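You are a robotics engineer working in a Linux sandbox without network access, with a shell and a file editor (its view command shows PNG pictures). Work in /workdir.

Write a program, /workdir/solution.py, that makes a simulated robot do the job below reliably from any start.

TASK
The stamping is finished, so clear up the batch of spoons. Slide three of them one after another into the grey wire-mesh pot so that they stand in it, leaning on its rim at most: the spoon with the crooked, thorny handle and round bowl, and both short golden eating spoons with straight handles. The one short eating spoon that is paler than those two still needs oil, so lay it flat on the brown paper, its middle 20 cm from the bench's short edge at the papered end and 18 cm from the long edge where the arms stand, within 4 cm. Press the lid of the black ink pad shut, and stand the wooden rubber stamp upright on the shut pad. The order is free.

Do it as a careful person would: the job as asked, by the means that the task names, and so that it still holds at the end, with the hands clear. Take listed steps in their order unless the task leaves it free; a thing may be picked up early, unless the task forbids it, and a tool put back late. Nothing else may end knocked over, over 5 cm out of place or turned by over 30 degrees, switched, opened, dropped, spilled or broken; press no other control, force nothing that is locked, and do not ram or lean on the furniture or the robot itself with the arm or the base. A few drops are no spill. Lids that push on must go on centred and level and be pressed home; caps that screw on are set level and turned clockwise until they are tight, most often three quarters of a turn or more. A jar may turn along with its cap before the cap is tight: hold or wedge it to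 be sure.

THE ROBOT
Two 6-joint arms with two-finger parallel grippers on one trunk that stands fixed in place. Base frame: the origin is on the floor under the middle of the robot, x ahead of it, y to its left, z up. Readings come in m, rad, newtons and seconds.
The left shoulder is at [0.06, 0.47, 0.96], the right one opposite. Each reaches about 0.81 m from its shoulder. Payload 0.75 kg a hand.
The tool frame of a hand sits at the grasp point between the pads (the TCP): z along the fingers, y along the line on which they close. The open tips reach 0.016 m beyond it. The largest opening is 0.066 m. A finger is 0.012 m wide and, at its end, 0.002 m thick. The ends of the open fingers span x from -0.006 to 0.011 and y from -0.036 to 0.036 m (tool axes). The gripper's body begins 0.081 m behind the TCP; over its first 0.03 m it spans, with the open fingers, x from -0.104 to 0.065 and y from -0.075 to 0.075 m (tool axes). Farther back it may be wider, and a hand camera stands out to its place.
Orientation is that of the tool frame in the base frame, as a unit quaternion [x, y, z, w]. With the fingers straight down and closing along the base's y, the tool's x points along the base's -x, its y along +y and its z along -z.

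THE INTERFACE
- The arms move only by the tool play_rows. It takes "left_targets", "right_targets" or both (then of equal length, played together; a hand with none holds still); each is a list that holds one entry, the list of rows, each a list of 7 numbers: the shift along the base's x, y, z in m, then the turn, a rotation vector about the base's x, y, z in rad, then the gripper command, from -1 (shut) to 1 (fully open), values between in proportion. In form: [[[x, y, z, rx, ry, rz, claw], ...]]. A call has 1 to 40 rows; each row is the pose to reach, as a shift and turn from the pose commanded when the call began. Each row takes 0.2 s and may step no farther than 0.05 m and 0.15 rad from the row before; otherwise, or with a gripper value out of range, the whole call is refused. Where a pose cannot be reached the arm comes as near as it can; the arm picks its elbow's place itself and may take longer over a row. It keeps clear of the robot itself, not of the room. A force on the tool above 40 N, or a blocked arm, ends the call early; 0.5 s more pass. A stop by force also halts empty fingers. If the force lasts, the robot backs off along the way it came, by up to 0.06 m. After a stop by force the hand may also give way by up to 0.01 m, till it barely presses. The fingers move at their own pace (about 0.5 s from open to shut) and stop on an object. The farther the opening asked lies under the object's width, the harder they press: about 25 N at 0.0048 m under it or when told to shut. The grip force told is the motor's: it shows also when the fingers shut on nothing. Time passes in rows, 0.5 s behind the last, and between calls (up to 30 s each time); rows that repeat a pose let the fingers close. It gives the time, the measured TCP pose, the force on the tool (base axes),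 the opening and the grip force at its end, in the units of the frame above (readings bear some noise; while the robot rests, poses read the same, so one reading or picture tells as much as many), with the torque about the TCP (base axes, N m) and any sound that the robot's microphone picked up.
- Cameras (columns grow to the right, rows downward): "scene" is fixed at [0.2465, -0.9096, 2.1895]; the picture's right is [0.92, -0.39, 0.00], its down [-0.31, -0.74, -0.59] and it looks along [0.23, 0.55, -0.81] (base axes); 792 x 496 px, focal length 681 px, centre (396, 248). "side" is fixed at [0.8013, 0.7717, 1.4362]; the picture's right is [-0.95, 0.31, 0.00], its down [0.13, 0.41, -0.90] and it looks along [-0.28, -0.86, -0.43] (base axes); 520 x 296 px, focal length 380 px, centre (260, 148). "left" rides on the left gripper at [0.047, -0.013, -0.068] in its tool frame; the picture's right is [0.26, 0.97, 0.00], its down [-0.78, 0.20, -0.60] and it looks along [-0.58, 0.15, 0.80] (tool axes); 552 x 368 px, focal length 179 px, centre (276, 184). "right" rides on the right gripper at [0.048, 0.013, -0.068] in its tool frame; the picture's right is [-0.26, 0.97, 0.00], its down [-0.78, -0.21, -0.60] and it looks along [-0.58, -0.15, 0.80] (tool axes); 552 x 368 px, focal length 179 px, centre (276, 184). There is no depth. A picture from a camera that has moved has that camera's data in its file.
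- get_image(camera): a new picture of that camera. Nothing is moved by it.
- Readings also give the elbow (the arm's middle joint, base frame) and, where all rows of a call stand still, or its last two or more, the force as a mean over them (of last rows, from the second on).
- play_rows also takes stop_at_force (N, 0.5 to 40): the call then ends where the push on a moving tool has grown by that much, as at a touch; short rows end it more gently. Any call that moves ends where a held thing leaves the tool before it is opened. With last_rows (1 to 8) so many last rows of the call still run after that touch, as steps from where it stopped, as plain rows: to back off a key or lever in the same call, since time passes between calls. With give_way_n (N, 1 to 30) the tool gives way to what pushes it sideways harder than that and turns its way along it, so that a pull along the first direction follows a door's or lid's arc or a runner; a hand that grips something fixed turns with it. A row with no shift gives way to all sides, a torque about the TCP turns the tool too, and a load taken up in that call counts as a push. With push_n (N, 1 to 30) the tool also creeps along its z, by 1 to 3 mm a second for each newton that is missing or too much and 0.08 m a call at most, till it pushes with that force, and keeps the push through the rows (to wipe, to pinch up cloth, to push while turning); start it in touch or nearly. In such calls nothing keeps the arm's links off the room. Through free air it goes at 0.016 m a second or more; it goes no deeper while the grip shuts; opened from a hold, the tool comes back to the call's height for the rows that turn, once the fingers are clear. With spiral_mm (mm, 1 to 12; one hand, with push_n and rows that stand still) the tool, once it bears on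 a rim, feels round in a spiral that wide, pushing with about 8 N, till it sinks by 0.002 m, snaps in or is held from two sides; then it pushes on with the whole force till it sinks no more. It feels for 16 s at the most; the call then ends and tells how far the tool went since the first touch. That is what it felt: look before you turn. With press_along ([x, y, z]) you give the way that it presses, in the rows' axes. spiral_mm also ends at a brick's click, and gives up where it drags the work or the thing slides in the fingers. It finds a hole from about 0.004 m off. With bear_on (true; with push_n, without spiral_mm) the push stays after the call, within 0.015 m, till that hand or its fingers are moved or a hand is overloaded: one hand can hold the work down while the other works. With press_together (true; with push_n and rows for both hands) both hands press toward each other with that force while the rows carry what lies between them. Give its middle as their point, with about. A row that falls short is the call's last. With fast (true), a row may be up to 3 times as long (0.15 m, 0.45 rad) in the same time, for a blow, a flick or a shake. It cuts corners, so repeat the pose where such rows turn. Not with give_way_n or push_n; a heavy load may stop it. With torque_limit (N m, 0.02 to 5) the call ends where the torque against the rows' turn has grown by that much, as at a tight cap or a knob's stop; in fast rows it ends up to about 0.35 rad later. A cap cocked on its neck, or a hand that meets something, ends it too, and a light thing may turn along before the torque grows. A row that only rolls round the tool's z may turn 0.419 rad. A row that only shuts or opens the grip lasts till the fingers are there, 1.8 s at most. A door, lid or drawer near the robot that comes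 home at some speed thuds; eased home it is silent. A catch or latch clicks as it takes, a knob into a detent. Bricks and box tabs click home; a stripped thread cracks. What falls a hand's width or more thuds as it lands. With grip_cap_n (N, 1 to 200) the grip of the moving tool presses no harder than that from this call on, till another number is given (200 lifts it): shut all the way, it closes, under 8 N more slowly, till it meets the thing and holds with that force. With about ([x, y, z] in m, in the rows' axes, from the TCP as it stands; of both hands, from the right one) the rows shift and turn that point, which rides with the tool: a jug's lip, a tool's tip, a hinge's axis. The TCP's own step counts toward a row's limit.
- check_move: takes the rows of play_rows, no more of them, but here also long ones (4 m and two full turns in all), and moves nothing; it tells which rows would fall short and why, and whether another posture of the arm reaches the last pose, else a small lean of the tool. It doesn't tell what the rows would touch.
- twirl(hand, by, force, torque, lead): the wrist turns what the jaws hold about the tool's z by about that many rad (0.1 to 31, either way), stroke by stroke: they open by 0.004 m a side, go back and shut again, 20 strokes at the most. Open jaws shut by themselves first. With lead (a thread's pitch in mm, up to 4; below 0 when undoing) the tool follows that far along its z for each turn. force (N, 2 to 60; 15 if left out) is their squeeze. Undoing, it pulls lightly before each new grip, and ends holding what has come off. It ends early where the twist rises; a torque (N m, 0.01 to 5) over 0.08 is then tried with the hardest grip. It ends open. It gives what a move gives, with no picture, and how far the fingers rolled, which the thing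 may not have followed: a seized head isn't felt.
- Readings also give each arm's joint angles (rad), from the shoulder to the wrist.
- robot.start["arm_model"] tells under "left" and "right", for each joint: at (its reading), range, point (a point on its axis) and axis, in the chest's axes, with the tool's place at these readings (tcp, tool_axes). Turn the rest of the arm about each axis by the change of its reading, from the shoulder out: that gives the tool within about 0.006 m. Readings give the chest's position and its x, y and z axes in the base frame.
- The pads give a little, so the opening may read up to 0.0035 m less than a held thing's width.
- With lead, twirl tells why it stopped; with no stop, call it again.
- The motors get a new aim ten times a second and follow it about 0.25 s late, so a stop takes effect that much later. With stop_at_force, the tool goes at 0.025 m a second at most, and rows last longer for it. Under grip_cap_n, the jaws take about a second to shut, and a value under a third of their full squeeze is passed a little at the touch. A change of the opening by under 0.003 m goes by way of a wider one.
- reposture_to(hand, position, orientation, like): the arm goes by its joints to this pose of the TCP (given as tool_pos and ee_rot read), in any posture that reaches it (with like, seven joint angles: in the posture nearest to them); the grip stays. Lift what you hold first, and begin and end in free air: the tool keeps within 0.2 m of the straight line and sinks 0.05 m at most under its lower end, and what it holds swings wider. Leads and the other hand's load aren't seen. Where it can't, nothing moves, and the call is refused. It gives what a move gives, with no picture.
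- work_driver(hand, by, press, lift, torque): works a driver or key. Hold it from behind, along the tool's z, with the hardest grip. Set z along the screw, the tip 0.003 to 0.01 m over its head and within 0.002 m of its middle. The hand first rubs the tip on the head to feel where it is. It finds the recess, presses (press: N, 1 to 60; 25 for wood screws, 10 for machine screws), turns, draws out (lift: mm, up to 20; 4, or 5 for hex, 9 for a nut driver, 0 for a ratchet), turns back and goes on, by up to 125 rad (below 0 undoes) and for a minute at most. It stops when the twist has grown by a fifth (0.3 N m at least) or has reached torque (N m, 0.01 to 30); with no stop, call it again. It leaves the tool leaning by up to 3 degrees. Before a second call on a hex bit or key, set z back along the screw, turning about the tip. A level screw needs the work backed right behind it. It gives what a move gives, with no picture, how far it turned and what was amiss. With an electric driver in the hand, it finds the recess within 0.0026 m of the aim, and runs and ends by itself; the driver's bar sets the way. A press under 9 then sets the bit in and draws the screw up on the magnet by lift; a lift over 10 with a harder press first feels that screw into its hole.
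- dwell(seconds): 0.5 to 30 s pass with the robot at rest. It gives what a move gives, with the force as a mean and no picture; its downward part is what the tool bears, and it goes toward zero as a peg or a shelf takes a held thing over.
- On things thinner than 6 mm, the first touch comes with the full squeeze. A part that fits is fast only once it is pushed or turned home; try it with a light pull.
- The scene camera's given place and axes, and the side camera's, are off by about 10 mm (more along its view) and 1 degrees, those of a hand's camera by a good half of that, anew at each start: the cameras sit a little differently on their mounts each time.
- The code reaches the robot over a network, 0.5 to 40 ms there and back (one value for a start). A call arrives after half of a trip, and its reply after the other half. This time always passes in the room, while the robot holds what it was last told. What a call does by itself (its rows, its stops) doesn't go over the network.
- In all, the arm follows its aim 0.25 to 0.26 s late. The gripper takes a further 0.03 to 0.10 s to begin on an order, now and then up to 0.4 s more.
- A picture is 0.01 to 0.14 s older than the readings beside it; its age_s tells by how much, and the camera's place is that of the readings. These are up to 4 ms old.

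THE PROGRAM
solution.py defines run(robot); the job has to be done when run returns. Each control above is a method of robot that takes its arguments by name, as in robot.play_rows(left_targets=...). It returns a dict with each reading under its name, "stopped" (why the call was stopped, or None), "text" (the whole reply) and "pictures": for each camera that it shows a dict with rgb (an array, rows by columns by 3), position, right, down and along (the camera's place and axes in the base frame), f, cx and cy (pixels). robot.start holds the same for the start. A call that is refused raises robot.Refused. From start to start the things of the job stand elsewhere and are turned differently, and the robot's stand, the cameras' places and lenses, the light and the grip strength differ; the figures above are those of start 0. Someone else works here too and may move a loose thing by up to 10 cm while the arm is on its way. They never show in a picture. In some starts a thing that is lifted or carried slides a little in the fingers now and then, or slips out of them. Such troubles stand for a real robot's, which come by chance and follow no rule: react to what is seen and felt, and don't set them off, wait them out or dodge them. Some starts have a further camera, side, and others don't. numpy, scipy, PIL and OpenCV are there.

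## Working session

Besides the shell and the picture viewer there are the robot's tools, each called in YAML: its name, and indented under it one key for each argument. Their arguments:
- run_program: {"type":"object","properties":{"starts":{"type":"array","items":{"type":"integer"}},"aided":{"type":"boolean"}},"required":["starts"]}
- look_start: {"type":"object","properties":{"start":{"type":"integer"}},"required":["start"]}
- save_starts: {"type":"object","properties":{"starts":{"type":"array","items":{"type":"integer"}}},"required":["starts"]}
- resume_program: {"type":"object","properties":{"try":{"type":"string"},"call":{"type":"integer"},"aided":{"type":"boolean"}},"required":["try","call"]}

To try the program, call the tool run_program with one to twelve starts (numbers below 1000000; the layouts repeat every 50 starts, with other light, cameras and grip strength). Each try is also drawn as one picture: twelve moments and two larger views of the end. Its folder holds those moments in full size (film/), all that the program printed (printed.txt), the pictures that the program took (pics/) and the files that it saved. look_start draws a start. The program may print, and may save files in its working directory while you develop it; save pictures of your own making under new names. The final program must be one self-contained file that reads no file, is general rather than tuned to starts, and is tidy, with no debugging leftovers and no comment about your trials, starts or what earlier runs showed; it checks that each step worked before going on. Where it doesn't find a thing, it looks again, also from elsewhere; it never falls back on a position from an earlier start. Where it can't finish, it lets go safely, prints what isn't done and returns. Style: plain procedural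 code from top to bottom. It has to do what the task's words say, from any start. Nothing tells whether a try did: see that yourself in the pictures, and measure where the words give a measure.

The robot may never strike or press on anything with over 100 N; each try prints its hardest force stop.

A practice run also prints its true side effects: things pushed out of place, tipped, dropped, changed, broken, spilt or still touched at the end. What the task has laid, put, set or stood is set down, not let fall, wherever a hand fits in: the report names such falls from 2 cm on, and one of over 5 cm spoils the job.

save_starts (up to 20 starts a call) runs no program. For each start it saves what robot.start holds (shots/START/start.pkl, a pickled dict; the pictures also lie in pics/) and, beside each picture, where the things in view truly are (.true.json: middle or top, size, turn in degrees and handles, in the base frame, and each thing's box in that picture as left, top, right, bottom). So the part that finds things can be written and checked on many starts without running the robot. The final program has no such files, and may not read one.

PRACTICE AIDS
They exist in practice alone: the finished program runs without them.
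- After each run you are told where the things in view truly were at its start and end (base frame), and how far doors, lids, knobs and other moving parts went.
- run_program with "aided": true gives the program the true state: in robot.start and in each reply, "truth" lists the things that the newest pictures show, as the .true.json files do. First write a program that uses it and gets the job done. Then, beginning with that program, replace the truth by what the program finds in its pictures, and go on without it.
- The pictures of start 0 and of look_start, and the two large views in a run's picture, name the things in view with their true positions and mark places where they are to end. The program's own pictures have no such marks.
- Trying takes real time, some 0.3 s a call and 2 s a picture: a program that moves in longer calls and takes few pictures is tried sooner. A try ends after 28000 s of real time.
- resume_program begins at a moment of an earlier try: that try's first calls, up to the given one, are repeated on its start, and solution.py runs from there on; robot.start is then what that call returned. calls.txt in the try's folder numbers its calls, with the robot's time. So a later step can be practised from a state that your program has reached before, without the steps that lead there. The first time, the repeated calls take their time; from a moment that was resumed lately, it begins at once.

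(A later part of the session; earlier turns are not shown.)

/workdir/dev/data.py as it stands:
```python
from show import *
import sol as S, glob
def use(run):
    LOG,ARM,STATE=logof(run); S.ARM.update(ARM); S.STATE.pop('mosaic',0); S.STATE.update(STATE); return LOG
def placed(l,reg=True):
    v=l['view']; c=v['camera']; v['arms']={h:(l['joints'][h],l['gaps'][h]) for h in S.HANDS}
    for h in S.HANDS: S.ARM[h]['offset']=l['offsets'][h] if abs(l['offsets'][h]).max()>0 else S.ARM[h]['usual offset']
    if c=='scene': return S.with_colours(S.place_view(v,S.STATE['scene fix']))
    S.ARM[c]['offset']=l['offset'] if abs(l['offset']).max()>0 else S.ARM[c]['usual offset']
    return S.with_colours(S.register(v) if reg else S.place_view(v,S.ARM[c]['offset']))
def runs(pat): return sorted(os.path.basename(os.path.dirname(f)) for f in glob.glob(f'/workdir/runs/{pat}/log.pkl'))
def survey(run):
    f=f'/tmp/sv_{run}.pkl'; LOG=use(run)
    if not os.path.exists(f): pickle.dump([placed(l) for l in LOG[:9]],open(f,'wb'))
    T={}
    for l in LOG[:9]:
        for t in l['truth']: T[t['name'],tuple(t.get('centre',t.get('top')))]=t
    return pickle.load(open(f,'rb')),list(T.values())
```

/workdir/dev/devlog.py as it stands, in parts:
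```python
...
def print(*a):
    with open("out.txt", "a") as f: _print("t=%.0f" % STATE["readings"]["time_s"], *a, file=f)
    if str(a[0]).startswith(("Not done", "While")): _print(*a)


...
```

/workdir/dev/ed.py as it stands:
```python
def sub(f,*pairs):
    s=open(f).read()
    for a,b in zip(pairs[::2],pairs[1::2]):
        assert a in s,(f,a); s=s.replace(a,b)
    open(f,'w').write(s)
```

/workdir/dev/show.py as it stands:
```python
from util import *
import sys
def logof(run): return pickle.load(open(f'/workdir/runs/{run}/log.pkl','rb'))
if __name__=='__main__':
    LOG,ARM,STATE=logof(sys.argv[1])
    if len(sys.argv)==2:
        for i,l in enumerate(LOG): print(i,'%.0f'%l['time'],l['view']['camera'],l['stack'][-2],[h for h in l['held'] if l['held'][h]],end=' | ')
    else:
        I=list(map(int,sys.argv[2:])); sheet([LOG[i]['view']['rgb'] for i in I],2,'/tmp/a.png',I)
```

```bash
cd /workdir/dev
cat > tl.py <<'EOF'
"""timeline of true poses: tl.py RUN NAME t0 t1"""
from data import *
import sys
LOG=use(sys.argv[1]); last=None; t0,t1=map(float,sys.argv[3:5]); prev=0
for i,l in enumerate(LOG):
    c=[(t['centre'],t['yaw'],t['tilt']) for t in l['truth'] if sys.argv[2] in t['name'] and 'centre' in t and 'lid' not in t['name']]
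    if c and t0<=l['time']<=t1 and c!=last: print('#%d t=%.0f (prev %.0f)'%(i,l['time'],prev),l['stack'][-2],c); last=c
    if c: prev=l['time']
EOF
python3 tl.py 015_start28 "ink pad" 0 130; python3 tl.py 015_start40 "stamp" 560 700; python3 tl.py 015_start40 "ink pad" 560 700; grep -A8 "PLAN stamp" ../runs/015_start40/out.txt | cut -c1-150;  python3 tl.py 015_start46 "stamp" 1237 1380; grep -E "^t=(8[3-9].|90.|91.|12[3-9].|13[0-2].) " ../runs/015_start46/out.txt | grep -v -E "many|inpot|FOUND"| cut -c1-150; grep -h -E "PLAN.*spoon|held|Looking" ../runs/015_start7/out.txt | head -16 | cut -c1-130
```

```text
#0 t=11 (prev 0) work [([0.53, 0.37, 0.887], 93.0, 0)]
#10 t=89 (prev 76) shut_lid [([0.553, 0.301, 0.887], 79.0, 0)]
#59 t=568 (prev 554) lay_down [([0.33, 0.285, 0.919], -79.0, 0)]
#62 t=602 (prev 585) line_up [([0.499, 0.272, 0.966], -61.0, 1)]
#65 t=611 (prev 602) stand_on_pad [([0.498, 0.269, 0.936], -58.0, 0)]
#59 t=568 (prev 554) lay_down [([0.499, 0.27, 0.887], 36.0, 0)]
t=574 PLAN stamp left  room 49 [2.39 0.   2.35]
t=585   fit stam 0.55[-3 2 0]
t=602   held stam 0.61[-3 3 -3 t4/1] [0.61 0.61] moved 3 mm 5 deg gap 28
t=602   fit pad 0.39[-2 5 0]
t=613 Looking again: the right arm was stopped: stopped in row 3 (right hand): the force on the tool passed its limit at 40 N (the readings are from a
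t=657     inpot gold 0.26[-5 13 15 t85/56]
t=657     inpot othe 0.26[-15 20 15 t74/56]
t=657     inpot thor 0.57[1 5 3 t66/67]
t=657 FOUND pad 0.38[-2 5 0] pot 0.43[2 5 0] stam 0.61[-1 5 0] gold 0.31[15 -5 23 t108/66]UNSEEN othe 0.41[11 8 18 t62/56]UNSEEN thor 0.57[1 5 3 t66/6
#146 t=1237 (prev 1233) work [([0.233, 0.373, 1.134], -119.0, 5)]
#147 t=1273 (prev 1237) lay_down [([0.396, 0.187, 0.956], 31.0, 3)]
#148 t=1279 (prev 1273) lay_down [([0.399, 0.186, 0.919], 31.0, 0)]
#150 t=1312 (prev 1291) line_up [([0.571, 0.27, 0.969], -165.0, 2)]
#153 t=1321 (prev 1312) stand_on_pad [([0.574, 0.273, 0.936], -168.0, 0)]
t=90   fit pad 0.42[-0 6 0]
t=127   held gold 0.59[2 3 2 t79/79] [0.58 0.59] moved 3 mm 7 deg gap 22
t=127   fit pot 0.49[2 5 0]
t=876   fit pale 0.77[2 6 0]
t=876 PLAN stamp left  room 49 [ 0.99  0.07 -3.14]
t=890   fit stam 0.50[-0 6 0]
t=905   held stam 0.61[1 6 -4 t2/3] [0.61 0.61] moved 3 mm 6 deg gap 28
t=905   fit pad 0.38[2 4 0]
t=912 Looking again: no way was found to set the stamp down
t=1279   fit stam 0.49[1 3 0]
t=1279 PLAN stamp left  room 49 [2.68 0.07 3.14]
t=1291   fit stam 0.57[-0 6 0]
t=1312   held stam 0.61[2 1 -0 t2/2] [0.61 0.61] moved 2 mm 3 deg gap 28
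t=1312   fit pad 0.51[2 4 0]
t=1323 Looking again: the right arm was stopped: stopped in row 3 (right hand): the force on the tool passed its limit at 40 N (the readings are from 
t=90 PLAN other golden spoon left  room -5 [-1.   -0.5  -0.09]
t=90 PLAN other golden spoon left aside room 24 [-1.   -0.39 -0.09 -0.05  0.  ]
t=130 PLAN other golden spoon left  room 15 [-0.75  0.25 -0.04]
t=161   held othe 0.65[0 2 -3 t82/81] [0.65 0.65] moved 3 mm 7 deg gap 21
t=184 PLAN golden spoon right  room 9 [-0.09 -0.04  0.06]
t=229   held gold 0.66[3 2 0 t84/83] [0.61 0.66] moved 3 mm 17 deg gap 21
t=254 PLAN thorn spoon right  room 10 [ 0.72  0.52 -0.3 ]
t=284 Looking again: the right arm was stopped: stopped in row 9 (right hand): the held thing left the tool; the commanded pose is
t=326 PLAN pale spoon right  room 15 [-0.    0.07  0.08]
t=370 Looking again: the right arm was stopped: stopped in row 12 (right hand): the held thing left the tool; the commanded pose i
t=413 PLAN thorn spoon right  room -1000 [-0.48 -0.13  0.19]
t=413 PLAN thorn spoon left aside room -30 [ 0.19 -0.85 -0.23  0.7  -0.01]
t=413 PLAN pale spoon right  room 22 [-0.16  0.17  0.1 ]
t=452 Looking again: the pale spoon is not in the right hand
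t=453 Looking again: the right arm was stopped: stopped in row 2 (right hand): the held thing left the tool; the commanded pose is
t=493 PLAN thorn spoon right  room -1000 [0.89 0.14 0.29]
```

View /workdir/runs/015_start7/film.png

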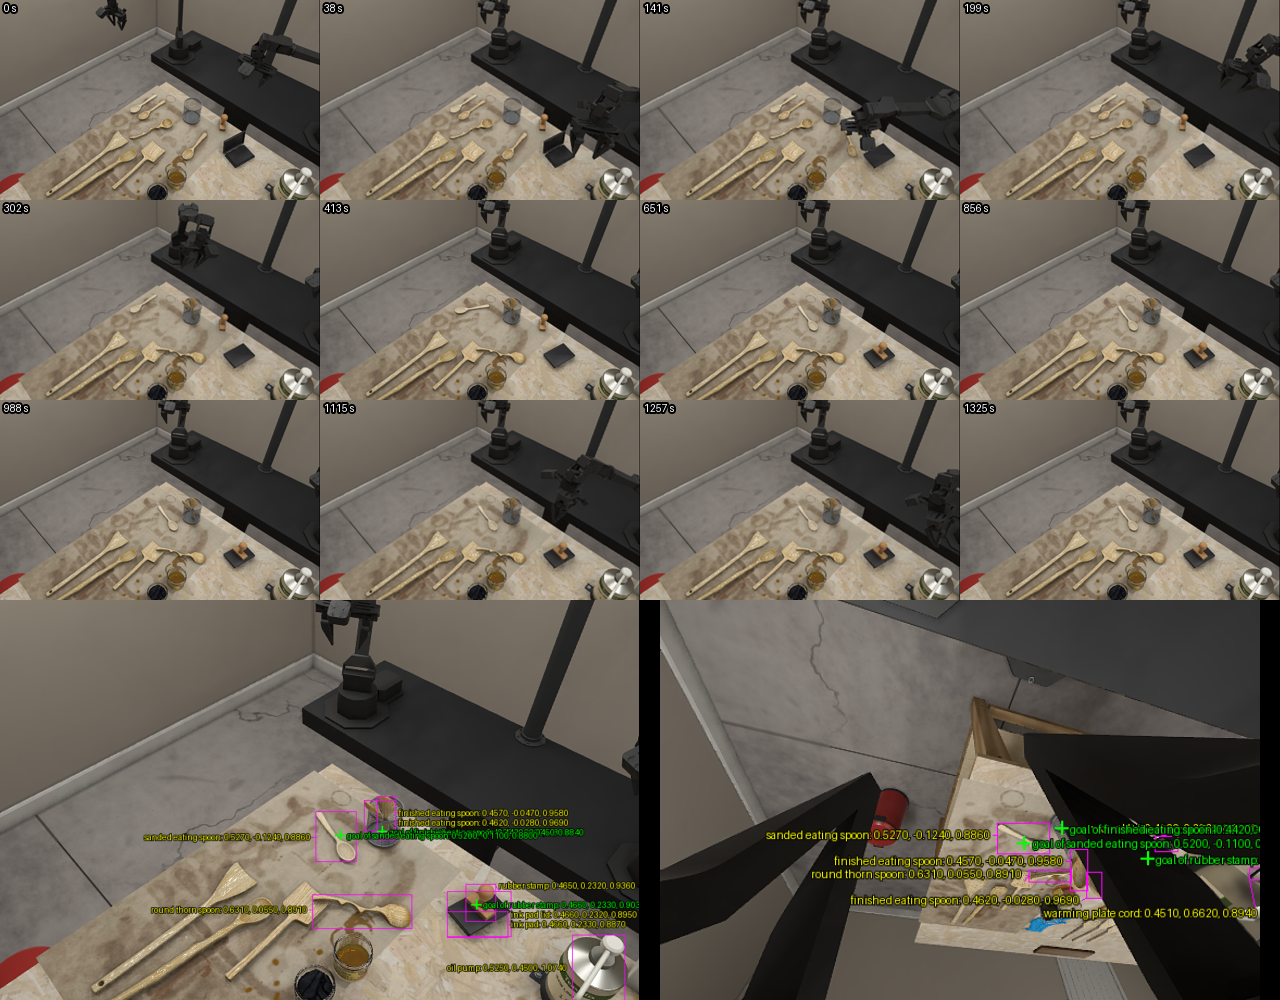

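```bash
cd /workdir/dev; wc -l parts/*.py; cat parts/10_head.py parts/20_camera.py
```

```text
  187 parts/10_head.py
  235 parts/20_camera.py
  164 parts/25_shapes.py
  108 parts/30_move.py
   53 parts/35_survey.py
  185 parts/40_fit.py
  209 parts/45_find.py
  251 parts/50_plan.py
  168 parts/60_steps.py
  110 parts/70_main.py
 1670 total
"""Clear up the spoons, shut the ink pad and stand the stamp on it.

The hands first calibrate themselves against the texture of the bench top. All things are then
found by fitting their shapes to the pictures, and each step is planned for reach and clearance,
carried out and checked. Lengths are in metres, angles in radians, places in the base frame.
"""
import itertools

import cv2
import numpy as np
from scipy.spatial.distance import cdist
from scipy.spatial.transform import Rotation

HANDS = ("right", "left")
BENCH_Z = 0.88
UP = np.array([0.0, 0.0, 1.0])
OPEN_GAP = 0.066
TIP = 0.016                     # how far the fingertips reach beyond the TCP
PINCH = np.array([0.0035, 0.0, 0.009])      # where in the tool frame the pads hold a small thing

ARM = {}                        # per hand: geometry, calibration and what it was last told
STATE = {"troubles": 0, "doubts": []}       # also the robot, its newest readings, the fixed camera and the bench map
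WORLD = {}                      # the things as last seen


class Trouble(Exception):
    """A step did not work out; the main loop looks again and decides anew."""


# ---------------------------------------------------------------- geometry

def rot_z(a):
    c, s = np.cos(a), np.sin(a)
    return np.array([[c, -s, 0.0], [s, c, 0.0], [0.0, 0.0, 1.0]])


def rot_y(a):
    c, s = np.cos(a), np.sin(a)
    return np.array([[c, 0.0, s], [0.0, 1.0, 0.0], [-s, 0.0, c]])


def rot_x(a):
    c, s = np.cos(a), np.sin(a)
    return np.array([[1.0, 0.0, 0.0], [0.0, c, -s], [0.0, s, c]])


def rot_vec(v):
    return cv2.Rodrigues(np.asarray(v, float))[0]


def turn_between(a, b):
    """The rotation vector that takes the axes a to the axes b."""
    return Rotation.from_matrix(b @ a.T).as_rotvec()


def wrap(a):
    return (a + np.pi) % (2 * np.pi) - np.pi


def length(v):
    return np.linalg.norm(v, axis=-1)


def heading(a):
    return np.array([np.cos(a), np.sin(a), 0.0])


def on_bench(xy, height=0.0):
    return np.array([xy[0], xy[1], BENCH_Z + height])


def tool_axes(azimuth, tilt, roll=0.0):
    """Fingers down, tilted so that they point toward the azimuth, then rolled about themselves."""
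    return rot_z(azimuth) @ rot_y(np.pi - tilt) @ rot_z(roll)


def robust_fit(residuals, guess, expected, spread, scales):
    """Gauss-Newton fit of x near expected +- spread; residuals beyond each scale in turn count less."""
    x = np.array(guess, float)
    for scale in scales:
        r = residuals(x)
        jac = np.stack([(residuals(x + 1e-5 * e) - r).ravel() / 1e-5 for e in np.eye(len(x))], 1)
        weight = np.repeat(1 / (1 + (length(r) / scale) ** 2) ** 2, r.shape[1]) / scale ** 2
        normal = jac.T @ (jac * weight[:, None]) + np.diag(1 / spread ** 2)
        x -= np.linalg.solve(normal, jac.T @ (weight * r.ravel()) + (x - expected) / spread ** 2)
    return x


def evolve(worths, low, high, tries, rounds):
    """Search a box at random, then breed the best finds; worths rates many points. Gives the best worth and point."""
    random = np.random.default_rng(STATE["troubles"])
    points = random.uniform(low, high, (tries, len(low)))
    values = worths(points)
    keep = np.argsort(-values)[:24]
    points, values = points[keep], values[keep]
    for _ in range(rounds):
        leads = points[np.argsort(-values)[random.integers(4, size=len(keep))]]
        steps = 0.6 * (leads - points + random.permutation(points) - random.permutation(points))
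        trials = np.clip(points + steps * (random.random(points.shape) < 0.8), low, high)
        new = worths(trials)
        points[new > values] = trials[new > values]
        values = np.maximum(values, new)
    return values.max(), points[values.argmax()]


# ---------------------------------------------------------------- kinematics

JOINTS = [0, 1, 3, 4, 5, 6]     # the readings list a dummy joint in third place


def set_up_arms(start):
    for hand in HANDS:
        model = start["arm_model"][hand]
        point = np.array(model["point"])
        upper = point[3] - point[1]
        ARM[hand] = {
            "shoulder": point[1] + start["chest position"],
            "mirror": np.sign(model["axis"][0][2]),
            "upper": length(upper),
            "bend": np.arcsin(np.cross(UP, upper) @ model["axis"][1] / length(upper)) - model["at"][1],
            "fore": length(point[5] - point[3]),
            "tool": length(model["tcp"] - point[5]),
            "range": np.array(model["range"])[JOINTS],
            "offset": np.zeros(6),          # true joint angles less their readings
            "slack": np.zeros(6),           # where in its friction band each joint stands, -1 to 1
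            "sag": np.zeros(6),             # the middle of that band: commands less readings
            "grip": 1.0,
            "held": None,
        }
        ARM[hand]["told"] = np.array(start[hand + "_joint angles"])[JOINTS]


def arm_chain(hand, q):
    """Elbow, wrist, TCP and tool axes at the joint angles q."""
    arm = ARM[hand]
    waist = rot_z(arm["mirror"] * q[0])
    forearm = waist @ rot_y(q[1] + q[2])
    axes = forearm @ rot_z(arm["mirror"] * q[3]) @ rot_y(q[4]) @ rot_z(arm["mirror"] * q[5])
    elbow = arm["shoulder"] + arm["upper"] * (waist @ rot_y(q[1] + arm["bend"])[:, 2])
    wrist = elbow + arm["fore"] * forearm[:, 2]
    return elbow, wrist, wrist + arm["tool"] * axes[:, 2], axes


def forward(hand, q):
    return arm_chain(hand, q)[2:]


def inverse(hand, place, axes, spare=1.0):
    """Joint angles for a tool pose (elbow up, wrist bent down), or None if no spare reach is left."""
    arm = ARM[hand]
    w = place - arm["tool"] * axes[:, 2] - arm["shoulder"]
    cos_elbow = (w @ w - arm["upper"] ** 2 - arm["fore"] ** 2) / (2 * arm["upper"] * arm["fore"])
    if abs(cos_elbow) > 0.98 - 0.03 * spare:
        return None
    elbow = np.arccos(cos_elbow)
    azimuth = np.arctan2(w[1], w[0])
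    lean = np.arctan2(np.hypot(w[0], w[1]), w[2]) - np.arctan2(
        arm["fore"] * np.sin(elbow), arm["upper"] + arm["fore"] * cos_elbow)
    m = (rot_z(azimuth) @ rot_y(lean + elbow)).T @ axes
    q = np.array([azimuth, lean - arm["bend"], elbow + arm["bend"], np.arctan2(m[1, 2], m[0, 2]),
                  np.arccos(np.clip(m[2, 2], -1, 1)), np.arctan2(m[2, 1], -m[2, 0])])
    q[[0, 3, 5]] *= arm["mirror"]
    reading = q - arm["offset"]
    to_limit = min((reading - arm["range"][:, 0]).min(), (arm["range"][:, 1] - reading).min())
    return q if min(to_limit, q[4] - 0.2, 2.8 - abs(q[3])) > 0.04 + 0.1 * spare else None


def other_hand(hand):
    return HANDS[1 - HANDS.index(hand)]


def read_joints(hand):
    return np.array(STATE["readings"][hand + "_joint angles"])[JOINTS]


def joints(hand):
    return read_joints(hand) + ARM[hand]["offset"]


def tool_pose(hand):
    return forward(hand, joints(hand))


def finger_gap(hand):
    return STATE["readings"][hand + "_finger_gap"]


# ---------------------------------------------------------------- cameras

CELL = 0.002                    # the grid on which pictures of the bench top are compared
GRID = np.stack(np.meshgrid(np.arange(0.16, 0.96, CELL), np.arange(-0.56, 0.68, CELL), indexing="ij"), -1)


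def make_view(camera, picture):
    """A picture with its camera's data and the arms' readings."""
    axes = np.array([picture["right"], picture["down"], picture["along"]], float).T
    view = {"camera": camera, "rgb": np.ascontiguousarray(picture["rgb"][..., :3]), "f": picture["f"],
            "centre": np.array([picture["cx"], picture["cy"]]), "place": np.array(picture["position"], float),
            "axes": Rotation.from_matrix(axes).as_matrix(),
            "arms": {hand: (read_joints(hand), finger_gap(hand)) for hand in HANDS}}
    if camera in HANDS:
        view["joints"], view["gap"] = view["arms"][camera]
    return view


def place_view(view, correction):
    """The view with its camera where the joint offsets, or the fixed camera's shift and turn, put it."""
    if view["camera"] in HANDS:
        place, axes = forward(view["camera"], view["joints"] + correction)
        mount_place, mount_axes = ARM[view["camera"]]["mount"]
        return dict(view, place=place + axes @ mount_place, axes=axes @ mount_axes)
    return dict(view, **shifted(STATE["scene given"], correction))


def shifted(camera, change):
    return {"place": camera["place"] + change[:3], "axes": rot_vec(change[3:]) @ camera["axes"]}


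def project(view, points):
    """Pixel coordinates of points; those behind the camera land far outside the picture."""
    local = (points - view["place"]) @ view["axes"]
    depth = local[..., 2:]
    return np.where(depth > 0.005, view["centre"] + view["f"] * local[..., :2] / np.maximum(depth, 0.005), -9e3)


def back_project(view, pixels, z=BENCH_Z):
    rays = np.c_[(pixels - view["centre"]) / view["f"], np.ones(len(pixels))] @ view["axes"].T
    return view["place"] + rays * ((z - view["place"][2]) / rays[:, 2:])


def sample(image, pixels):
    """Interpolated values of an image at pixel coordinates of any shape; zero outside it."""
    flat = (pixels.reshape(-1, 2) - 0.5).astype(np.float32)
    block = np.zeros((-(-len(flat) // 1024) * 1024, 2), np.float32)
    block[:len(flat)] = flat
    values = cv2.remap(image, block.reshape(-1, 1024, 2), None, cv2.INTER_LINEAR)
    return values.reshape(len(block), -1)[:len(flat)].reshape(pixels.shape[:-1] + image.shape[2:])


def blur(image, sigma):
    return cv2.GaussianBlur(image, (0, 0), sigma)


def grow(mask, size):
    return cv2.dilate(mask.astype(np.uint8), np.ones((size, size), np.uint8)) > 0


def plane(cells, height=0.0):
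    return np.dstack([cells, np.full(cells.shape[:2], BENCH_Z + height)])


# ---------------------------------------------------------------- calibration

def finger_edges(gap):
    """The fingers' outer, end and inner edges that a hand's camera sees, as pairs of tool points."""
    edges = []
    for side in (-1, 1):
        y = side * gap / 2
        near, far = (0.0085, y, 0.0162), (-0.0012, y, 0.0162)
        three = [((0.0085, y + side * 0.0022, 0.0162), (0.0148, y + side * 0.0147, -0.0138)),
                 (far, near), ((-0.0187, y + side * 0.0047, -0.0338), far)]
        edges += [edge[::side] for edge in three]
    return np.array(edges)


def edge_normals(ends):
    along = ends[..., 1, :] - ends[..., 0, :]
    return np.stack([along[..., 1], -along[..., 0]], -1) / length(along)[..., None]


def calibrate_mount(hand, views):
    """Find where the camera sits on the hand from the outline of the open fingers."""
    place, axes = forward(hand, views[0]["joints"])
    given = dict(views[0], place=axes.T @ (views[0]["place"] - place), axes=axes.T @ views[0]["axes"])
    grey = np.max([view["rgb"].mean(2) for view in views], 0).astype(np.float32)
    edges = finger_edges(views[0]["gap"])
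    which = np.repeat(np.arange(6), [14, 3, 14] * 2)
    share = np.concatenate([np.linspace(0.15, 0.85, n) for n in [14, 3, 14] * 2])[:, None]
    points = edges[which, 0] * (1 - share) + edges[which, 1] * share

    outward = edge_normals(project(given, edges))[which]
    shifts = np.array(list(itertools.product(np.arange(-0.018, 0.019, 0.0015), repeat=3)))
    pixels = project(given, points - shifts[:, None])
    soft = np.clip(blur(grey, 1.5), 40, 100)
    contrast = (sample(soft, pixels + 3 * outward) - sample(soft, pixels - 3 * outward)).mean(1)
    change = np.r_[shifts[contrast.argmax()], 0, 0, 0]

    for reach in (6, 3):
        camera = dict(given, **shifted(given, change))
        outward = edge_normals(project(camera, edges))[which][:, None]
        across = project(camera, points)[:, None] + np.arange(-reach, reach, 0.25)[:, None] * outward
        step = sample(grey, across + 0.75 * outward) - sample(grey, across - 0.75 * outward)
        found = across[np.arange(len(points)), step.argmax(1)]

        def misses(x):
            ends = project(dict(given, **shifted(given, x)), edges)
            return ((found - ends[which, 0]) * edge_normals(ends)[which]).sum(1, keepdims=True)

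        change = robust_fit(misses, change, 0, np.repeat([0.01, 0.007], 3), (4, 2, 1, 1, 0.6, 0.6))
    if np.median(abs(misses(change))) > 1:
        raise Trouble("the fingers of the %s hand were not found in its pictures" % hand)
    mount = shifted(given, change)
    ARM[hand]["mount"] = mount["place"], mount["axes"]


def finger_mask(view):
    """Where in a hand's picture its own fingers are."""
    mount_place, mount_axes = ARM[view["camera"]]["mount"]
    ends = project(dict(view, place=mount_place, axes=mount_axes), finger_edges(view["gap"]))
    wedges = np.zeros(view["rgb"].shape[:2], np.uint8)
    for side, three in zip((-1, 1), (ends[:3], ends[3:])):
        outer, _, inner = three[:, ::side]
        corners = [outer[0] + 12 * (outer[1] - outer[0]), outer[0], inner[1], inner[1] + 12 * (inner[0] - inner[1])]
        cv2.fillPoly(wedges, [np.int32(corners)], 1)
    below = np.arange(len(wedges))[:, None] > ends[..., 1].min() + 25
    soft = blur(view["rgb"].astype(np.float32), 1)
    black = (view["rgb"].max(2) < 90) & (soft[..., 0] < 1.3 * soft[..., 2] + 6)
    return grow(wedges, 7) | grow(black & below & grow(wedges, 91), 5)


def bench_texture(view):
    """The fine pattern of the bench top on the grid, and how far each cell can be trusted."""
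    points = plane(GRID)
    pixels = project(view, points)
    height = view["place"][2] - BENCH_Z
    grey = np.log(view["rgb"].astype(np.float32).mean(2) + 8)
    grey = blur(grey, np.clip(0.4 * CELL * view["f"] / height, 0.3, 1.5))
    usable = ~grow(view["rgb"].max(2) < 65, 5)
    if view["camera"] in HANDS:
        usable &= ~finger_mask(view)
    distance = length(points - view["place"])
    seen = ((sample(usable.astype(np.float32), pixels) > 0.99) & (distance < 2.6 * height)).astype(np.float32)
    flat = sample(grey, pixels) * seen
    fine, coarse = (blur(flat, s) / (blur(seen, s) + 1e-4) for s in (0.8, 4))
    footprint = distance ** 2 / height / view["f"]
    return np.tanh((fine - coarse) / 0.04) * seen, seen / (1 + (footprint / 0.003) ** 2).astype(np.float32)


def match_patches(texture, reference, reach, half, stride):
    """Pairs of places on the grid at which two textures show the same patch of bench."""
    (pattern, trust), (other, other_trust) = texture, reference
    size = 2 * half + 1
    shared = cv2.blur(((trust > 0) & grow(other_trust > 0, reach)).astype(np.float32), (size, size)) > 0.9
    padded = np.pad(other, reach + half)
    here, there = [], []
    for i, j in np.argwhere(shared[half:-half:stride, half:-half:stride]) * stride + half:
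        patch = pattern[i - half:i + half + 1, j - half:j + half + 1]
        fit = cv2.matchTemplate(padded[i:i + size + 2 * reach, j:j + size + 2 * reach], patch, cv2.TM_CCOEFF_NORMED)
        a, b = np.unravel_index(fit.argmax(), fit.shape)
        if fit[a, b] > 0.45 and 0 < min(a, b) and max(a, b) < 2 * reach:
            lines = fit[a - 1:a + 2, b], fit[a, b - 1:b + 2]
            part = [(v[0] - v[2]) / min(2 * (v[0] - 2 * v[1] + v[2]), -1e-6) for v in lines]
            here.append(GRID[i, j])
            there.append(GRID[i, j] + (np.array([a, b]) + part - reach) * CELL)
    lift = np.full((len(here), 1), BENCH_Z)
    return np.c_[np.reshape(here, (-1, 2)), lift], np.c_[np.reshape(there, (-1, 2)), lift]


def consistent(here, there):
    """Those pairs of places that agree on one mapping of the bench's plane."""
    if len(here) >= 12:
        agree = cv2.findHomography(here[:, :2], there[:, :2], cv2.RANSAC, 0.003, maxIters=5000)[1]
        if agree is not None and agree.sum() >= 12:
            return here[agree.ravel() > 0], there[agree.ravel() > 0]
    return here[:0], there[:0]


OFFSET_SPREAD = np.array([0.01, 0.012, 0.02, 0.025, 0.035, 0.04])    # how far off the joints' readings may be
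PLAY = np.array([0.002, 0.002, 0.003, 0.005, 0.005, 0.005])             # and how much that varies between poses


def calibrate_arms(scene, hand_views):
    """Find the joint offsets of both arms and the fixed camera's true pose, and map the bench top."""
    STATE["scene given"] = {"place": scene["place"], "axes": scene["axes"]}
    views = [scene] + hand_views
    spread = np.r_[OFFSET_SPREAD, OFFSET_SPREAD, [0.012] * 3, [0.015] * 3, np.tile(PLAY, len(hand_views))]
    fix = np.zeros(len(spread))

    def placed(x):
        x = x.reshape(-1, 6)
        return [place_view(scene, x[2])] + [place_view(view, x[HANDS.index(view["camera"])] + play)
                                            for view, play in zip(hand_views, x[3:])]

    def misses(x):
        now = placed(x)
        return np.vstack([back_project(now[i], a) - back_project(now[j], b) for i, a, j, b in links])[:, :2]

    for reach, half, stride, scales in ((40, 14, 14, (0.05, 0.02, 0.01, 0.005, 0.003)),
                                        (6, 12, 12, (0.005, 0.003, 0.002)), (3, 10, 10, (0.002, 0.0015, 0.001))):
        now = placed(fix)
        textures = [bench_texture(view) for view in now]
        links = []
        for j, i in itertools.combinations(range(len(views)), 2):
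            here, there = consistent(*match_patches(textures[i], textures[j], reach, half, stride))
            few = slice(None, None, len(here) // 60 + 1)
            if len(here):
                links.append((i, project(now[i], here[few]), j, project(now[j], there[few])))
        for hand in HANDS:
            if sum(len(a) for i, a, _, _ in links if views[i]["camera"] == hand) < 50:
                raise Trouble("the %s hand could not be calibrated on the bench top" % hand)
        fix = robust_fit(misses, fix, 0, spread, scales)
    for hand, offset in zip(HANDS, fix.reshape(-1, 6)):
        ARM[hand]["offset"] = ARM[hand]["usual offset"] = offset
    STATE["scene fix"] = fix[12:18]
    views = placed(fix)
    patterns, trusts = np.array([bench_texture(view) for view in views]).transpose(1, 0, 2, 3)
    STATE["map"] = (patterns * trusts).sum(0) / (trusts.sum(0) + 0.2), trusts.sum(0)
    return views


def register(view):
    """Line a hand's picture up with the bench map, which also trims that arm's offsets where it now is."""
    arm = ARM[view["camera"]]
    view = place_view(view, arm["offset"])
    here, there = consistent(*match_patches(bench_texture(view), STATE["map"], 4, 9, 6))
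    if len(here) >= 25:
        pixels = project(view, here)
        arm["offset"] = robust_fit(lambda x: (back_project(place_view(view, x), pixels) - there)[:, :2],
                                   arm["offset"], arm["usual offset"], PLAY, (0.003, 0.002, 0.0015))
    return place_view(view, arm["offset"])
```

```bash
cd /workdir/dev; cat parts/25_shapes.py parts/30_move.py
```

```text
# ---------------------------------------------------------------- shapes

# A thing is a dict with its kind, place and axes. The origin is on its underside, and x points to a spoon's
# bowl, to the ink pad's hinge and along the stamp's block. Spoon outlines are rows of x, lower y, upper y in mm.
OUTLINE = {
    "eating spoon": np.array([
        (-86, -3, 3), (-83, -7, 7), (-77, -8.5, 8.5), (-60, -8.2, 8.2), (-40, -7, 7), (0, -5, 5), (18, -4.5, 4.5),
        (24, -7, 7), (31, -12, 12), (40, -17, 17), (50, -19.7, 19.7), (60, -20, 20), (70, -18, 18),
        (78, -13.5, 13.5), (83, -8, 8), (86, -2, 2)]) / 1000,
    "thorn spoon": np.array([
        (-104, 3, 8), (-95, -2, 9), (-80, -4, 6), (-66, -5, 3), (-49, -5, 2), (-41, -5, 7), (-33, -4, 7),
        (-26, -4, 2), (-17, -2, 3), (-7, 2, 10), (2, 5, 15), (8, 5, 13), (14, 4, 9), (23, 1, 7), (31, -5, 7),
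        (39, -4, 6), (46, -10, 10), (56, -20, 20), (66, -25, 25), (77, -27, 27), (88, -25, 25), (97, -18, 18),
        (102, -10, 10), (104, -3, 3)]) / 1000,
}
PROFILE = {     # rows of x, lower z, upper z
    "eating spoon": np.array([(-86, 1, 8), (20, 1, 9), (50, 2, 13), (70, 4, 13), (86, 9, 12)]) / 1000,
    "thorn spoon": np.array([(-104, 1, 12), (35, 1, 13), (65, 2, 18), (90, 5, 18), (104, 13, 17)]) / 1000,
}
SPOON_MIDDLE = {"eating spoon": 0.006, "thorn spoon": 0.008}      # height of the spoon's long axis
POT_RADIUS, POT_HEIGHT, POT_FLOOR = 0.039, 0.097, 0.004
PAD_HALF = np.array([0.034, 0.053])
PAD_HEIGHT, SHUT_HEIGHT = 0.014, 0.017
HINGE = np.array([0.037, 0.0, 0.009])
LID_LENGTH = 0.072
STAMP_BALL, BALL_RADIUS = 0.062, 0.016
BOTTLE_RADIUS = 0.046
WORK_AREA = np.array([0.45, 0.85])      # from the bench's corner; what stands farther along is given a wide berth


def carried(thing, points):
    """Points, or spheres with their radius last, from a thing's own frame into the base frame."""
    points = np.array(points, float)
    points[..., :3] = thing["place"] + points[..., :3] @ thing["axes"].T
    return points


def ring(radius, z, count):
    angle = np.arange(count) * 2 * np.pi / count
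    return np.c_[radius * np.cos(angle), radius * np.sin(angle), np.full(count, z)]


def spheres(points, radius):
    return np.c_[np.reshape(points, (-1, 3)), np.full(np.size(points) // 3, radius)]


def edges_at(table, x):
    return np.interp(x, table[:, 0], table[:, 1]), np.interp(x, table[:, 0], table[:, 2])


def spoon_spheres(kind):
    balls = []
    for x in np.arange(OUTLINE[kind][0, 0] + 0.005, OUTLINE[kind][-1, 0], 0.01):
        low, high = edges_at(OUTLINE[kind], x)
        spare = max((high - low) / 2 - 0.007, 0)
        for y in np.linspace(-spare, spare, int(spare / 0.007 + 1.75)) if spare > 0.002 else [0]:
            balls.append((x, (low + high) / 2 + y, SPOON_MIDDLE[kind], 0.007))
    return np.array(balls)


def lid_point(angle, along, across=0.0, above=0.0):
    """A point of the lid in the pad's frame: along from the hinge, above its middle plane on the outer side."""
    return HINGE + rot_y(angle) @ np.array([-along, across, above + 0.003])


def lid_spheres(angle):
    return spheres([lid_point(angle, a, b) for a in (0.012, 0.028, 0.044, 0.056, 0.067)
                    for b in np.linspace(-0.05, 0.05, 11)], 0.005)


SPHERES = {
    "eating spoon": spoon_spheres("eating spoon"),
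    "thorn spoon": spoon_spheres("thorn spoon"),
    "pot": np.vstack([spheres(ring(POT_RADIUS, POT_HEIGHT - 0.001, 40), 0.002)]
                     + [spheres(ring(POT_RADIUS, z, 20), 0.002) for z in np.arange(0.01, 0.09, 0.015)]),
    "pad": spheres(list(itertools.product((-0.027, -0.009, 0.009, 0.027), np.linspace(-0.046, 0.046, 7), [0.008])), 0.009),
    "stamp": np.array([(0, 0, STAMP_BALL, BALL_RADIUS), (0, 0, 0.035, 0.012), (-0.02, 0, 0.01, 0.015),
                       (0, 0, 0.01, 0.015), (0.02, 0, 0.01, 0.015)]),
    "bottle": np.vstack([spheres([(0, 0, z) for z in np.arange(0.02, 0.13, 0.025)], BOTTLE_RADIUS + 0.003),
                         spheres([(0, 0, 0.165)] + [(x, 0, 0.195) for x in np.arange(-0.02, 0.1, 0.02)], 0.022)]),
    "clutter": spheres([(x, WORK_AREA[1] + 0.13, 0.1) for x in np.arange(0.05, 0.6, 0.08)], 0.12),
}


def spheres_of(thing):
    own = SPHERES[thing["kind"]]
    return carried(thing, np.vstack([own, lid_spheres(thing["lid"])]) if thing["kind"] == "pad" else own)


def held_names():
    return [ARM[hand]["held"]["thing"]["name"] for hand in HANDS if ARM[hand]["held"]]


def thing_spheres(*left_out):
    """The spheres of all that stands on the bench, but for the things of these names."""
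    standing = [spheres_of(thing) for name, thing in WORLD.items() if name not in (*left_out, *held_names())]
    return np.vstack(standing + [np.zeros((0, 4))])


def in_pot(thing):
    return thing["kind"] in OUTLINE and thing["axes"][2, 0] > 0.6


# The gripper in its tool frame, in mm. A finger's y counts from the face of its pad.
FINGER = np.array([(3.5, 2, 11, 5), (3, 3.5, 3, 6.5), (-2, 6, -8, 7), (8, 6, -8, 7), (-6, 9, -20, 8.5), (9, 9, -20, 8.5),
                   (-10, 11, -35, 10.5), (11, 11, -35, 10.5), (-14, 12, -52, 13), (14, 12, -52, 13)]) / 1000
BODY = np.array([(0, -58, -84, 23), (0, -32, -84, 25), (0, 0, -92, 34), (0, 32, -84, 25), (0, 58, -84, 23),
                 (46, -10, -82, 18), (46, 10, -82, 18), (-20, 0, -115, 33), (-68, 0, -113, 30), (-95, 0, -113, 30),
                 (0, 0, -150, 38), (0, 0, -190, 40), (0, 0, -225, 38)]) / 1000


def gripper_spheres(place, axes, gap):
    finger = FINGER + (0, gap / 2, 0, 0)
    return carried({"place": place, "axes": axes}, np.vstack([finger, finger * (1, -1, 1, 1), BODY]))


def arm_spheres(hand, q, gap):
    """The fingers, then the gripper's body and the forearm."""
    elbow, wrist, place, axes = arm_chain(hand, q)
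    return np.vstack([gripper_spheres(place, axes, gap), spheres(np.linspace(wrist, elbow, 7)[1:], 0.045)])


def in_hand(held, place, axes):
    """The held thing as it lies when the tool has this pose."""
    return dict(held["thing"], place=place + axes @ held["place"], axes=axes @ held["axes"])


def hold_of(thing, place, axes):
    return {"thing": thing, "place": axes.T @ (thing["place"] - place), "axes": axes.T @ thing["axes"]}


def tool_for(held, place, axes):
    """The tool pose that gives the held thing this pose."""
    tool = axes @ held["axes"].T
    return place - tool @ held["place"], tool


def near(these, those, reach):
    """Those of the first spheres that come within reach of the box round the second."""
    low, high = (those[:, :3] - those[:, 3:]).min(0), (those[:, :3] + those[:, 3:]).max(0)
    return these[np.maximum(low - these[:, :3], these[:, :3] - high).max(1) < these[:, 3] + reach]


def room_between(these, those, most=0.05):
    those = near(those, these, most)
    these = near(these, those, most) if len(those) else those
    return min(most, (cdist(these[:, :3], those[:, :3]) - these[:, 3:] - those[:, 3]).min(initial=most))


def height_of(balls):
    return (balls[:, 2] - balls[:, 3]).min() - BENCH_Z


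def loaded_spheres(hand, q, gap):
    held = ARM[hand]["held"]
    return np.vstack([arm_spheres(hand, q, gap)] + ([spheres_of(in_hand(held, *forward(hand, q)))] if held else []))


def travel_room(hand, q, gap, obstacles):
    """How far the arm and its load are from the things and from the low clutter on the bench."""
    balls = loaded_spheres(hand, q, gap)
    return min(room_between(balls, obstacles), 0.4 * (height_of(balls) - 0.015))


# ---------------------------------------------------------------- moving

FRICTION = np.array([0.0025, 0.018, 0.01, 0.004, 0.005, 0.003])    # how far each joint trails its command


def steps_between(hand, a, b, shift, turn):
    """Joint angles from a (left out) to b, in steps that move the tool by shift and turn at most."""
    for count in itertools.count(1):
        path = np.linspace(a, b, count + 1)
        poses = [forward(hand, q) for q in path]
        if all(length(q[0] - p[0]) <= shift and np.trace(p[1].T @ q[1]) >= 1 + 2 * np.cos(turn)
               for p, q in zip(poses, poses[1:])):
            return list(path[1:])


def send(hand, commands):
    """Play joint commands as rows of tool poses."""
    arm = ARM[hand]
    commands = [q for a, b in zip([arm["told"]] + commands, commands) for q in steps_between(hand, a, b, 0.049, 0.135)]
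    while commands:
        place, axes = forward(hand, arm["told"])
        rows = []
        while commands and len(rows) < 40 and (not rows or length(rows[-1][3:6]) < 1.3):
            arm["told"] = commands.pop(0)
            goal, goal_axes = forward(hand, arm["told"])
            rows.append([float(v) for v in (*(goal - place), *turn_between(axes, goal_axes), arm["grip"])])
        reply = STATE["readings"] = STATE["robot"].play_rows(**{hand + "_targets": [rows]})
        if reply["stopped"]:
            arm["told"], arm["slack"] = read_joints(hand) + arm["sag"], np.zeros(6)
            raise Trouble("the %s arm was stopped: %s" % (hand, reply["stopped"]))


def follow(hand, path, touching=False):
    """Move through true joint angles, leading each joint by its friction and its sag."""
    arm = ARM[hand]
    commands = []
    for before, q in zip([joints(hand)] + path, path):
        arm["slack"] = np.clip(arm["slack"] + (q - before) / 0.002, -1, 1)
        commands.append(q - arm["offset"] + arm["sag"] + arm["slack"] * FRICTION)
    send(hand, commands)
    if not touching:
        arm["sag"] = arm["told"] - read_joints(hand) - arm["slack"] * FRICTION


def line_path(hand, start, goal, step):
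    """Joint angles along the straight line between two tool poses, or None if it leaves the reach."""
    turn = turn_between(start[1], goal[1])
    count = int(max(length(goal[0] - start[0]), 0.25 * length(turn)) / step) + 1
    path = [inverse(hand, start[0] + share * (goal[0] - start[0]), rot_vec(share * turn) @ start[1], 0.0)
            for share in np.arange(1, count + 1) / count]
    return None if any(q is None for q in path) else path


def glide(hand, place, axes, step=0.015, touching=False):
    """Move the tool along a straight line, by step a row."""
    path = line_path(hand, tool_pose(hand), (place, axes), step)
    if path is None:
        raise Trouble("the %s arm cannot reach its goal" % hand)
    follow(hand, path, touching)


def lower(hand, place, axes):
    """Come down to a tool pose in ever shorter moves, so that the joints' play is taken up before the last."""
    for height in (0.025, 0.009):
        glide(hand, place + height * UP, axes)
    for _ in range(3):
        glide(hand, place, axes, 0.005)
        miss = tool_pose(hand)[0] - place
        if abs(miss[2]) < 0.0018 and length(miss) < 0.004:
            break


def set_gap(hand, gap):
    ARM[hand]["grip"] = 2 * gap / OPEN_GAP - 1
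    send(hand, [ARM[hand]["told"]] * 2)


def hand_spheres(hand):
    """The spheres of an arm and its load where they now are."""
    return loaded_spheres(hand, joints(hand), finger_gap(hand))


def travel(hand, goal, gap=None):
    """Go to the joint angles goal through free air, over an arch that is high enough."""
    if goal is None:
        raise Trouble("the %s arm cannot reach its goal" % hand)
    start = joints(hand)
    obstacles = np.vstack([thing_spheres(), hand_spheres(other_hand(hand))])
    widest = max(finger_gap(hand), gap or 0)
    options = []
    for rise in np.arange(0, 0.61, 0.1):
        lift = np.array([0, rise, 0, 0, 0, 0])
        for corners in ([start, (start + goal) / 2 - lift, goal], [start, start - lift, goal - lift, goal]):
            path = [q for a, b in zip(corners, corners[1:]) if a is not b
                    for q in steps_between(hand, a, b, 0.04, 0.125)]
            room = min(travel_room(hand, q, widest, obstacles) for q in path)
            options.append((room, path))
        enough = min(0.03, *(travel_room(hand, q, widest, obstacles) - 0.002 for q in (start, goal)))
        if max(room for room, _ in options) >= enough:
            break
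    room, path = max(options, key=lambda option: min(option[0], enough))
    if room < min(enough, 0.004):
        raise Trouble("no free way was found for the %s arm" % hand)
    if gap is not None:
        ARM[hand]["grip"] = 2 * gap / OPEN_GAP - 1
    follow(hand, path + [goal] * 2)
```

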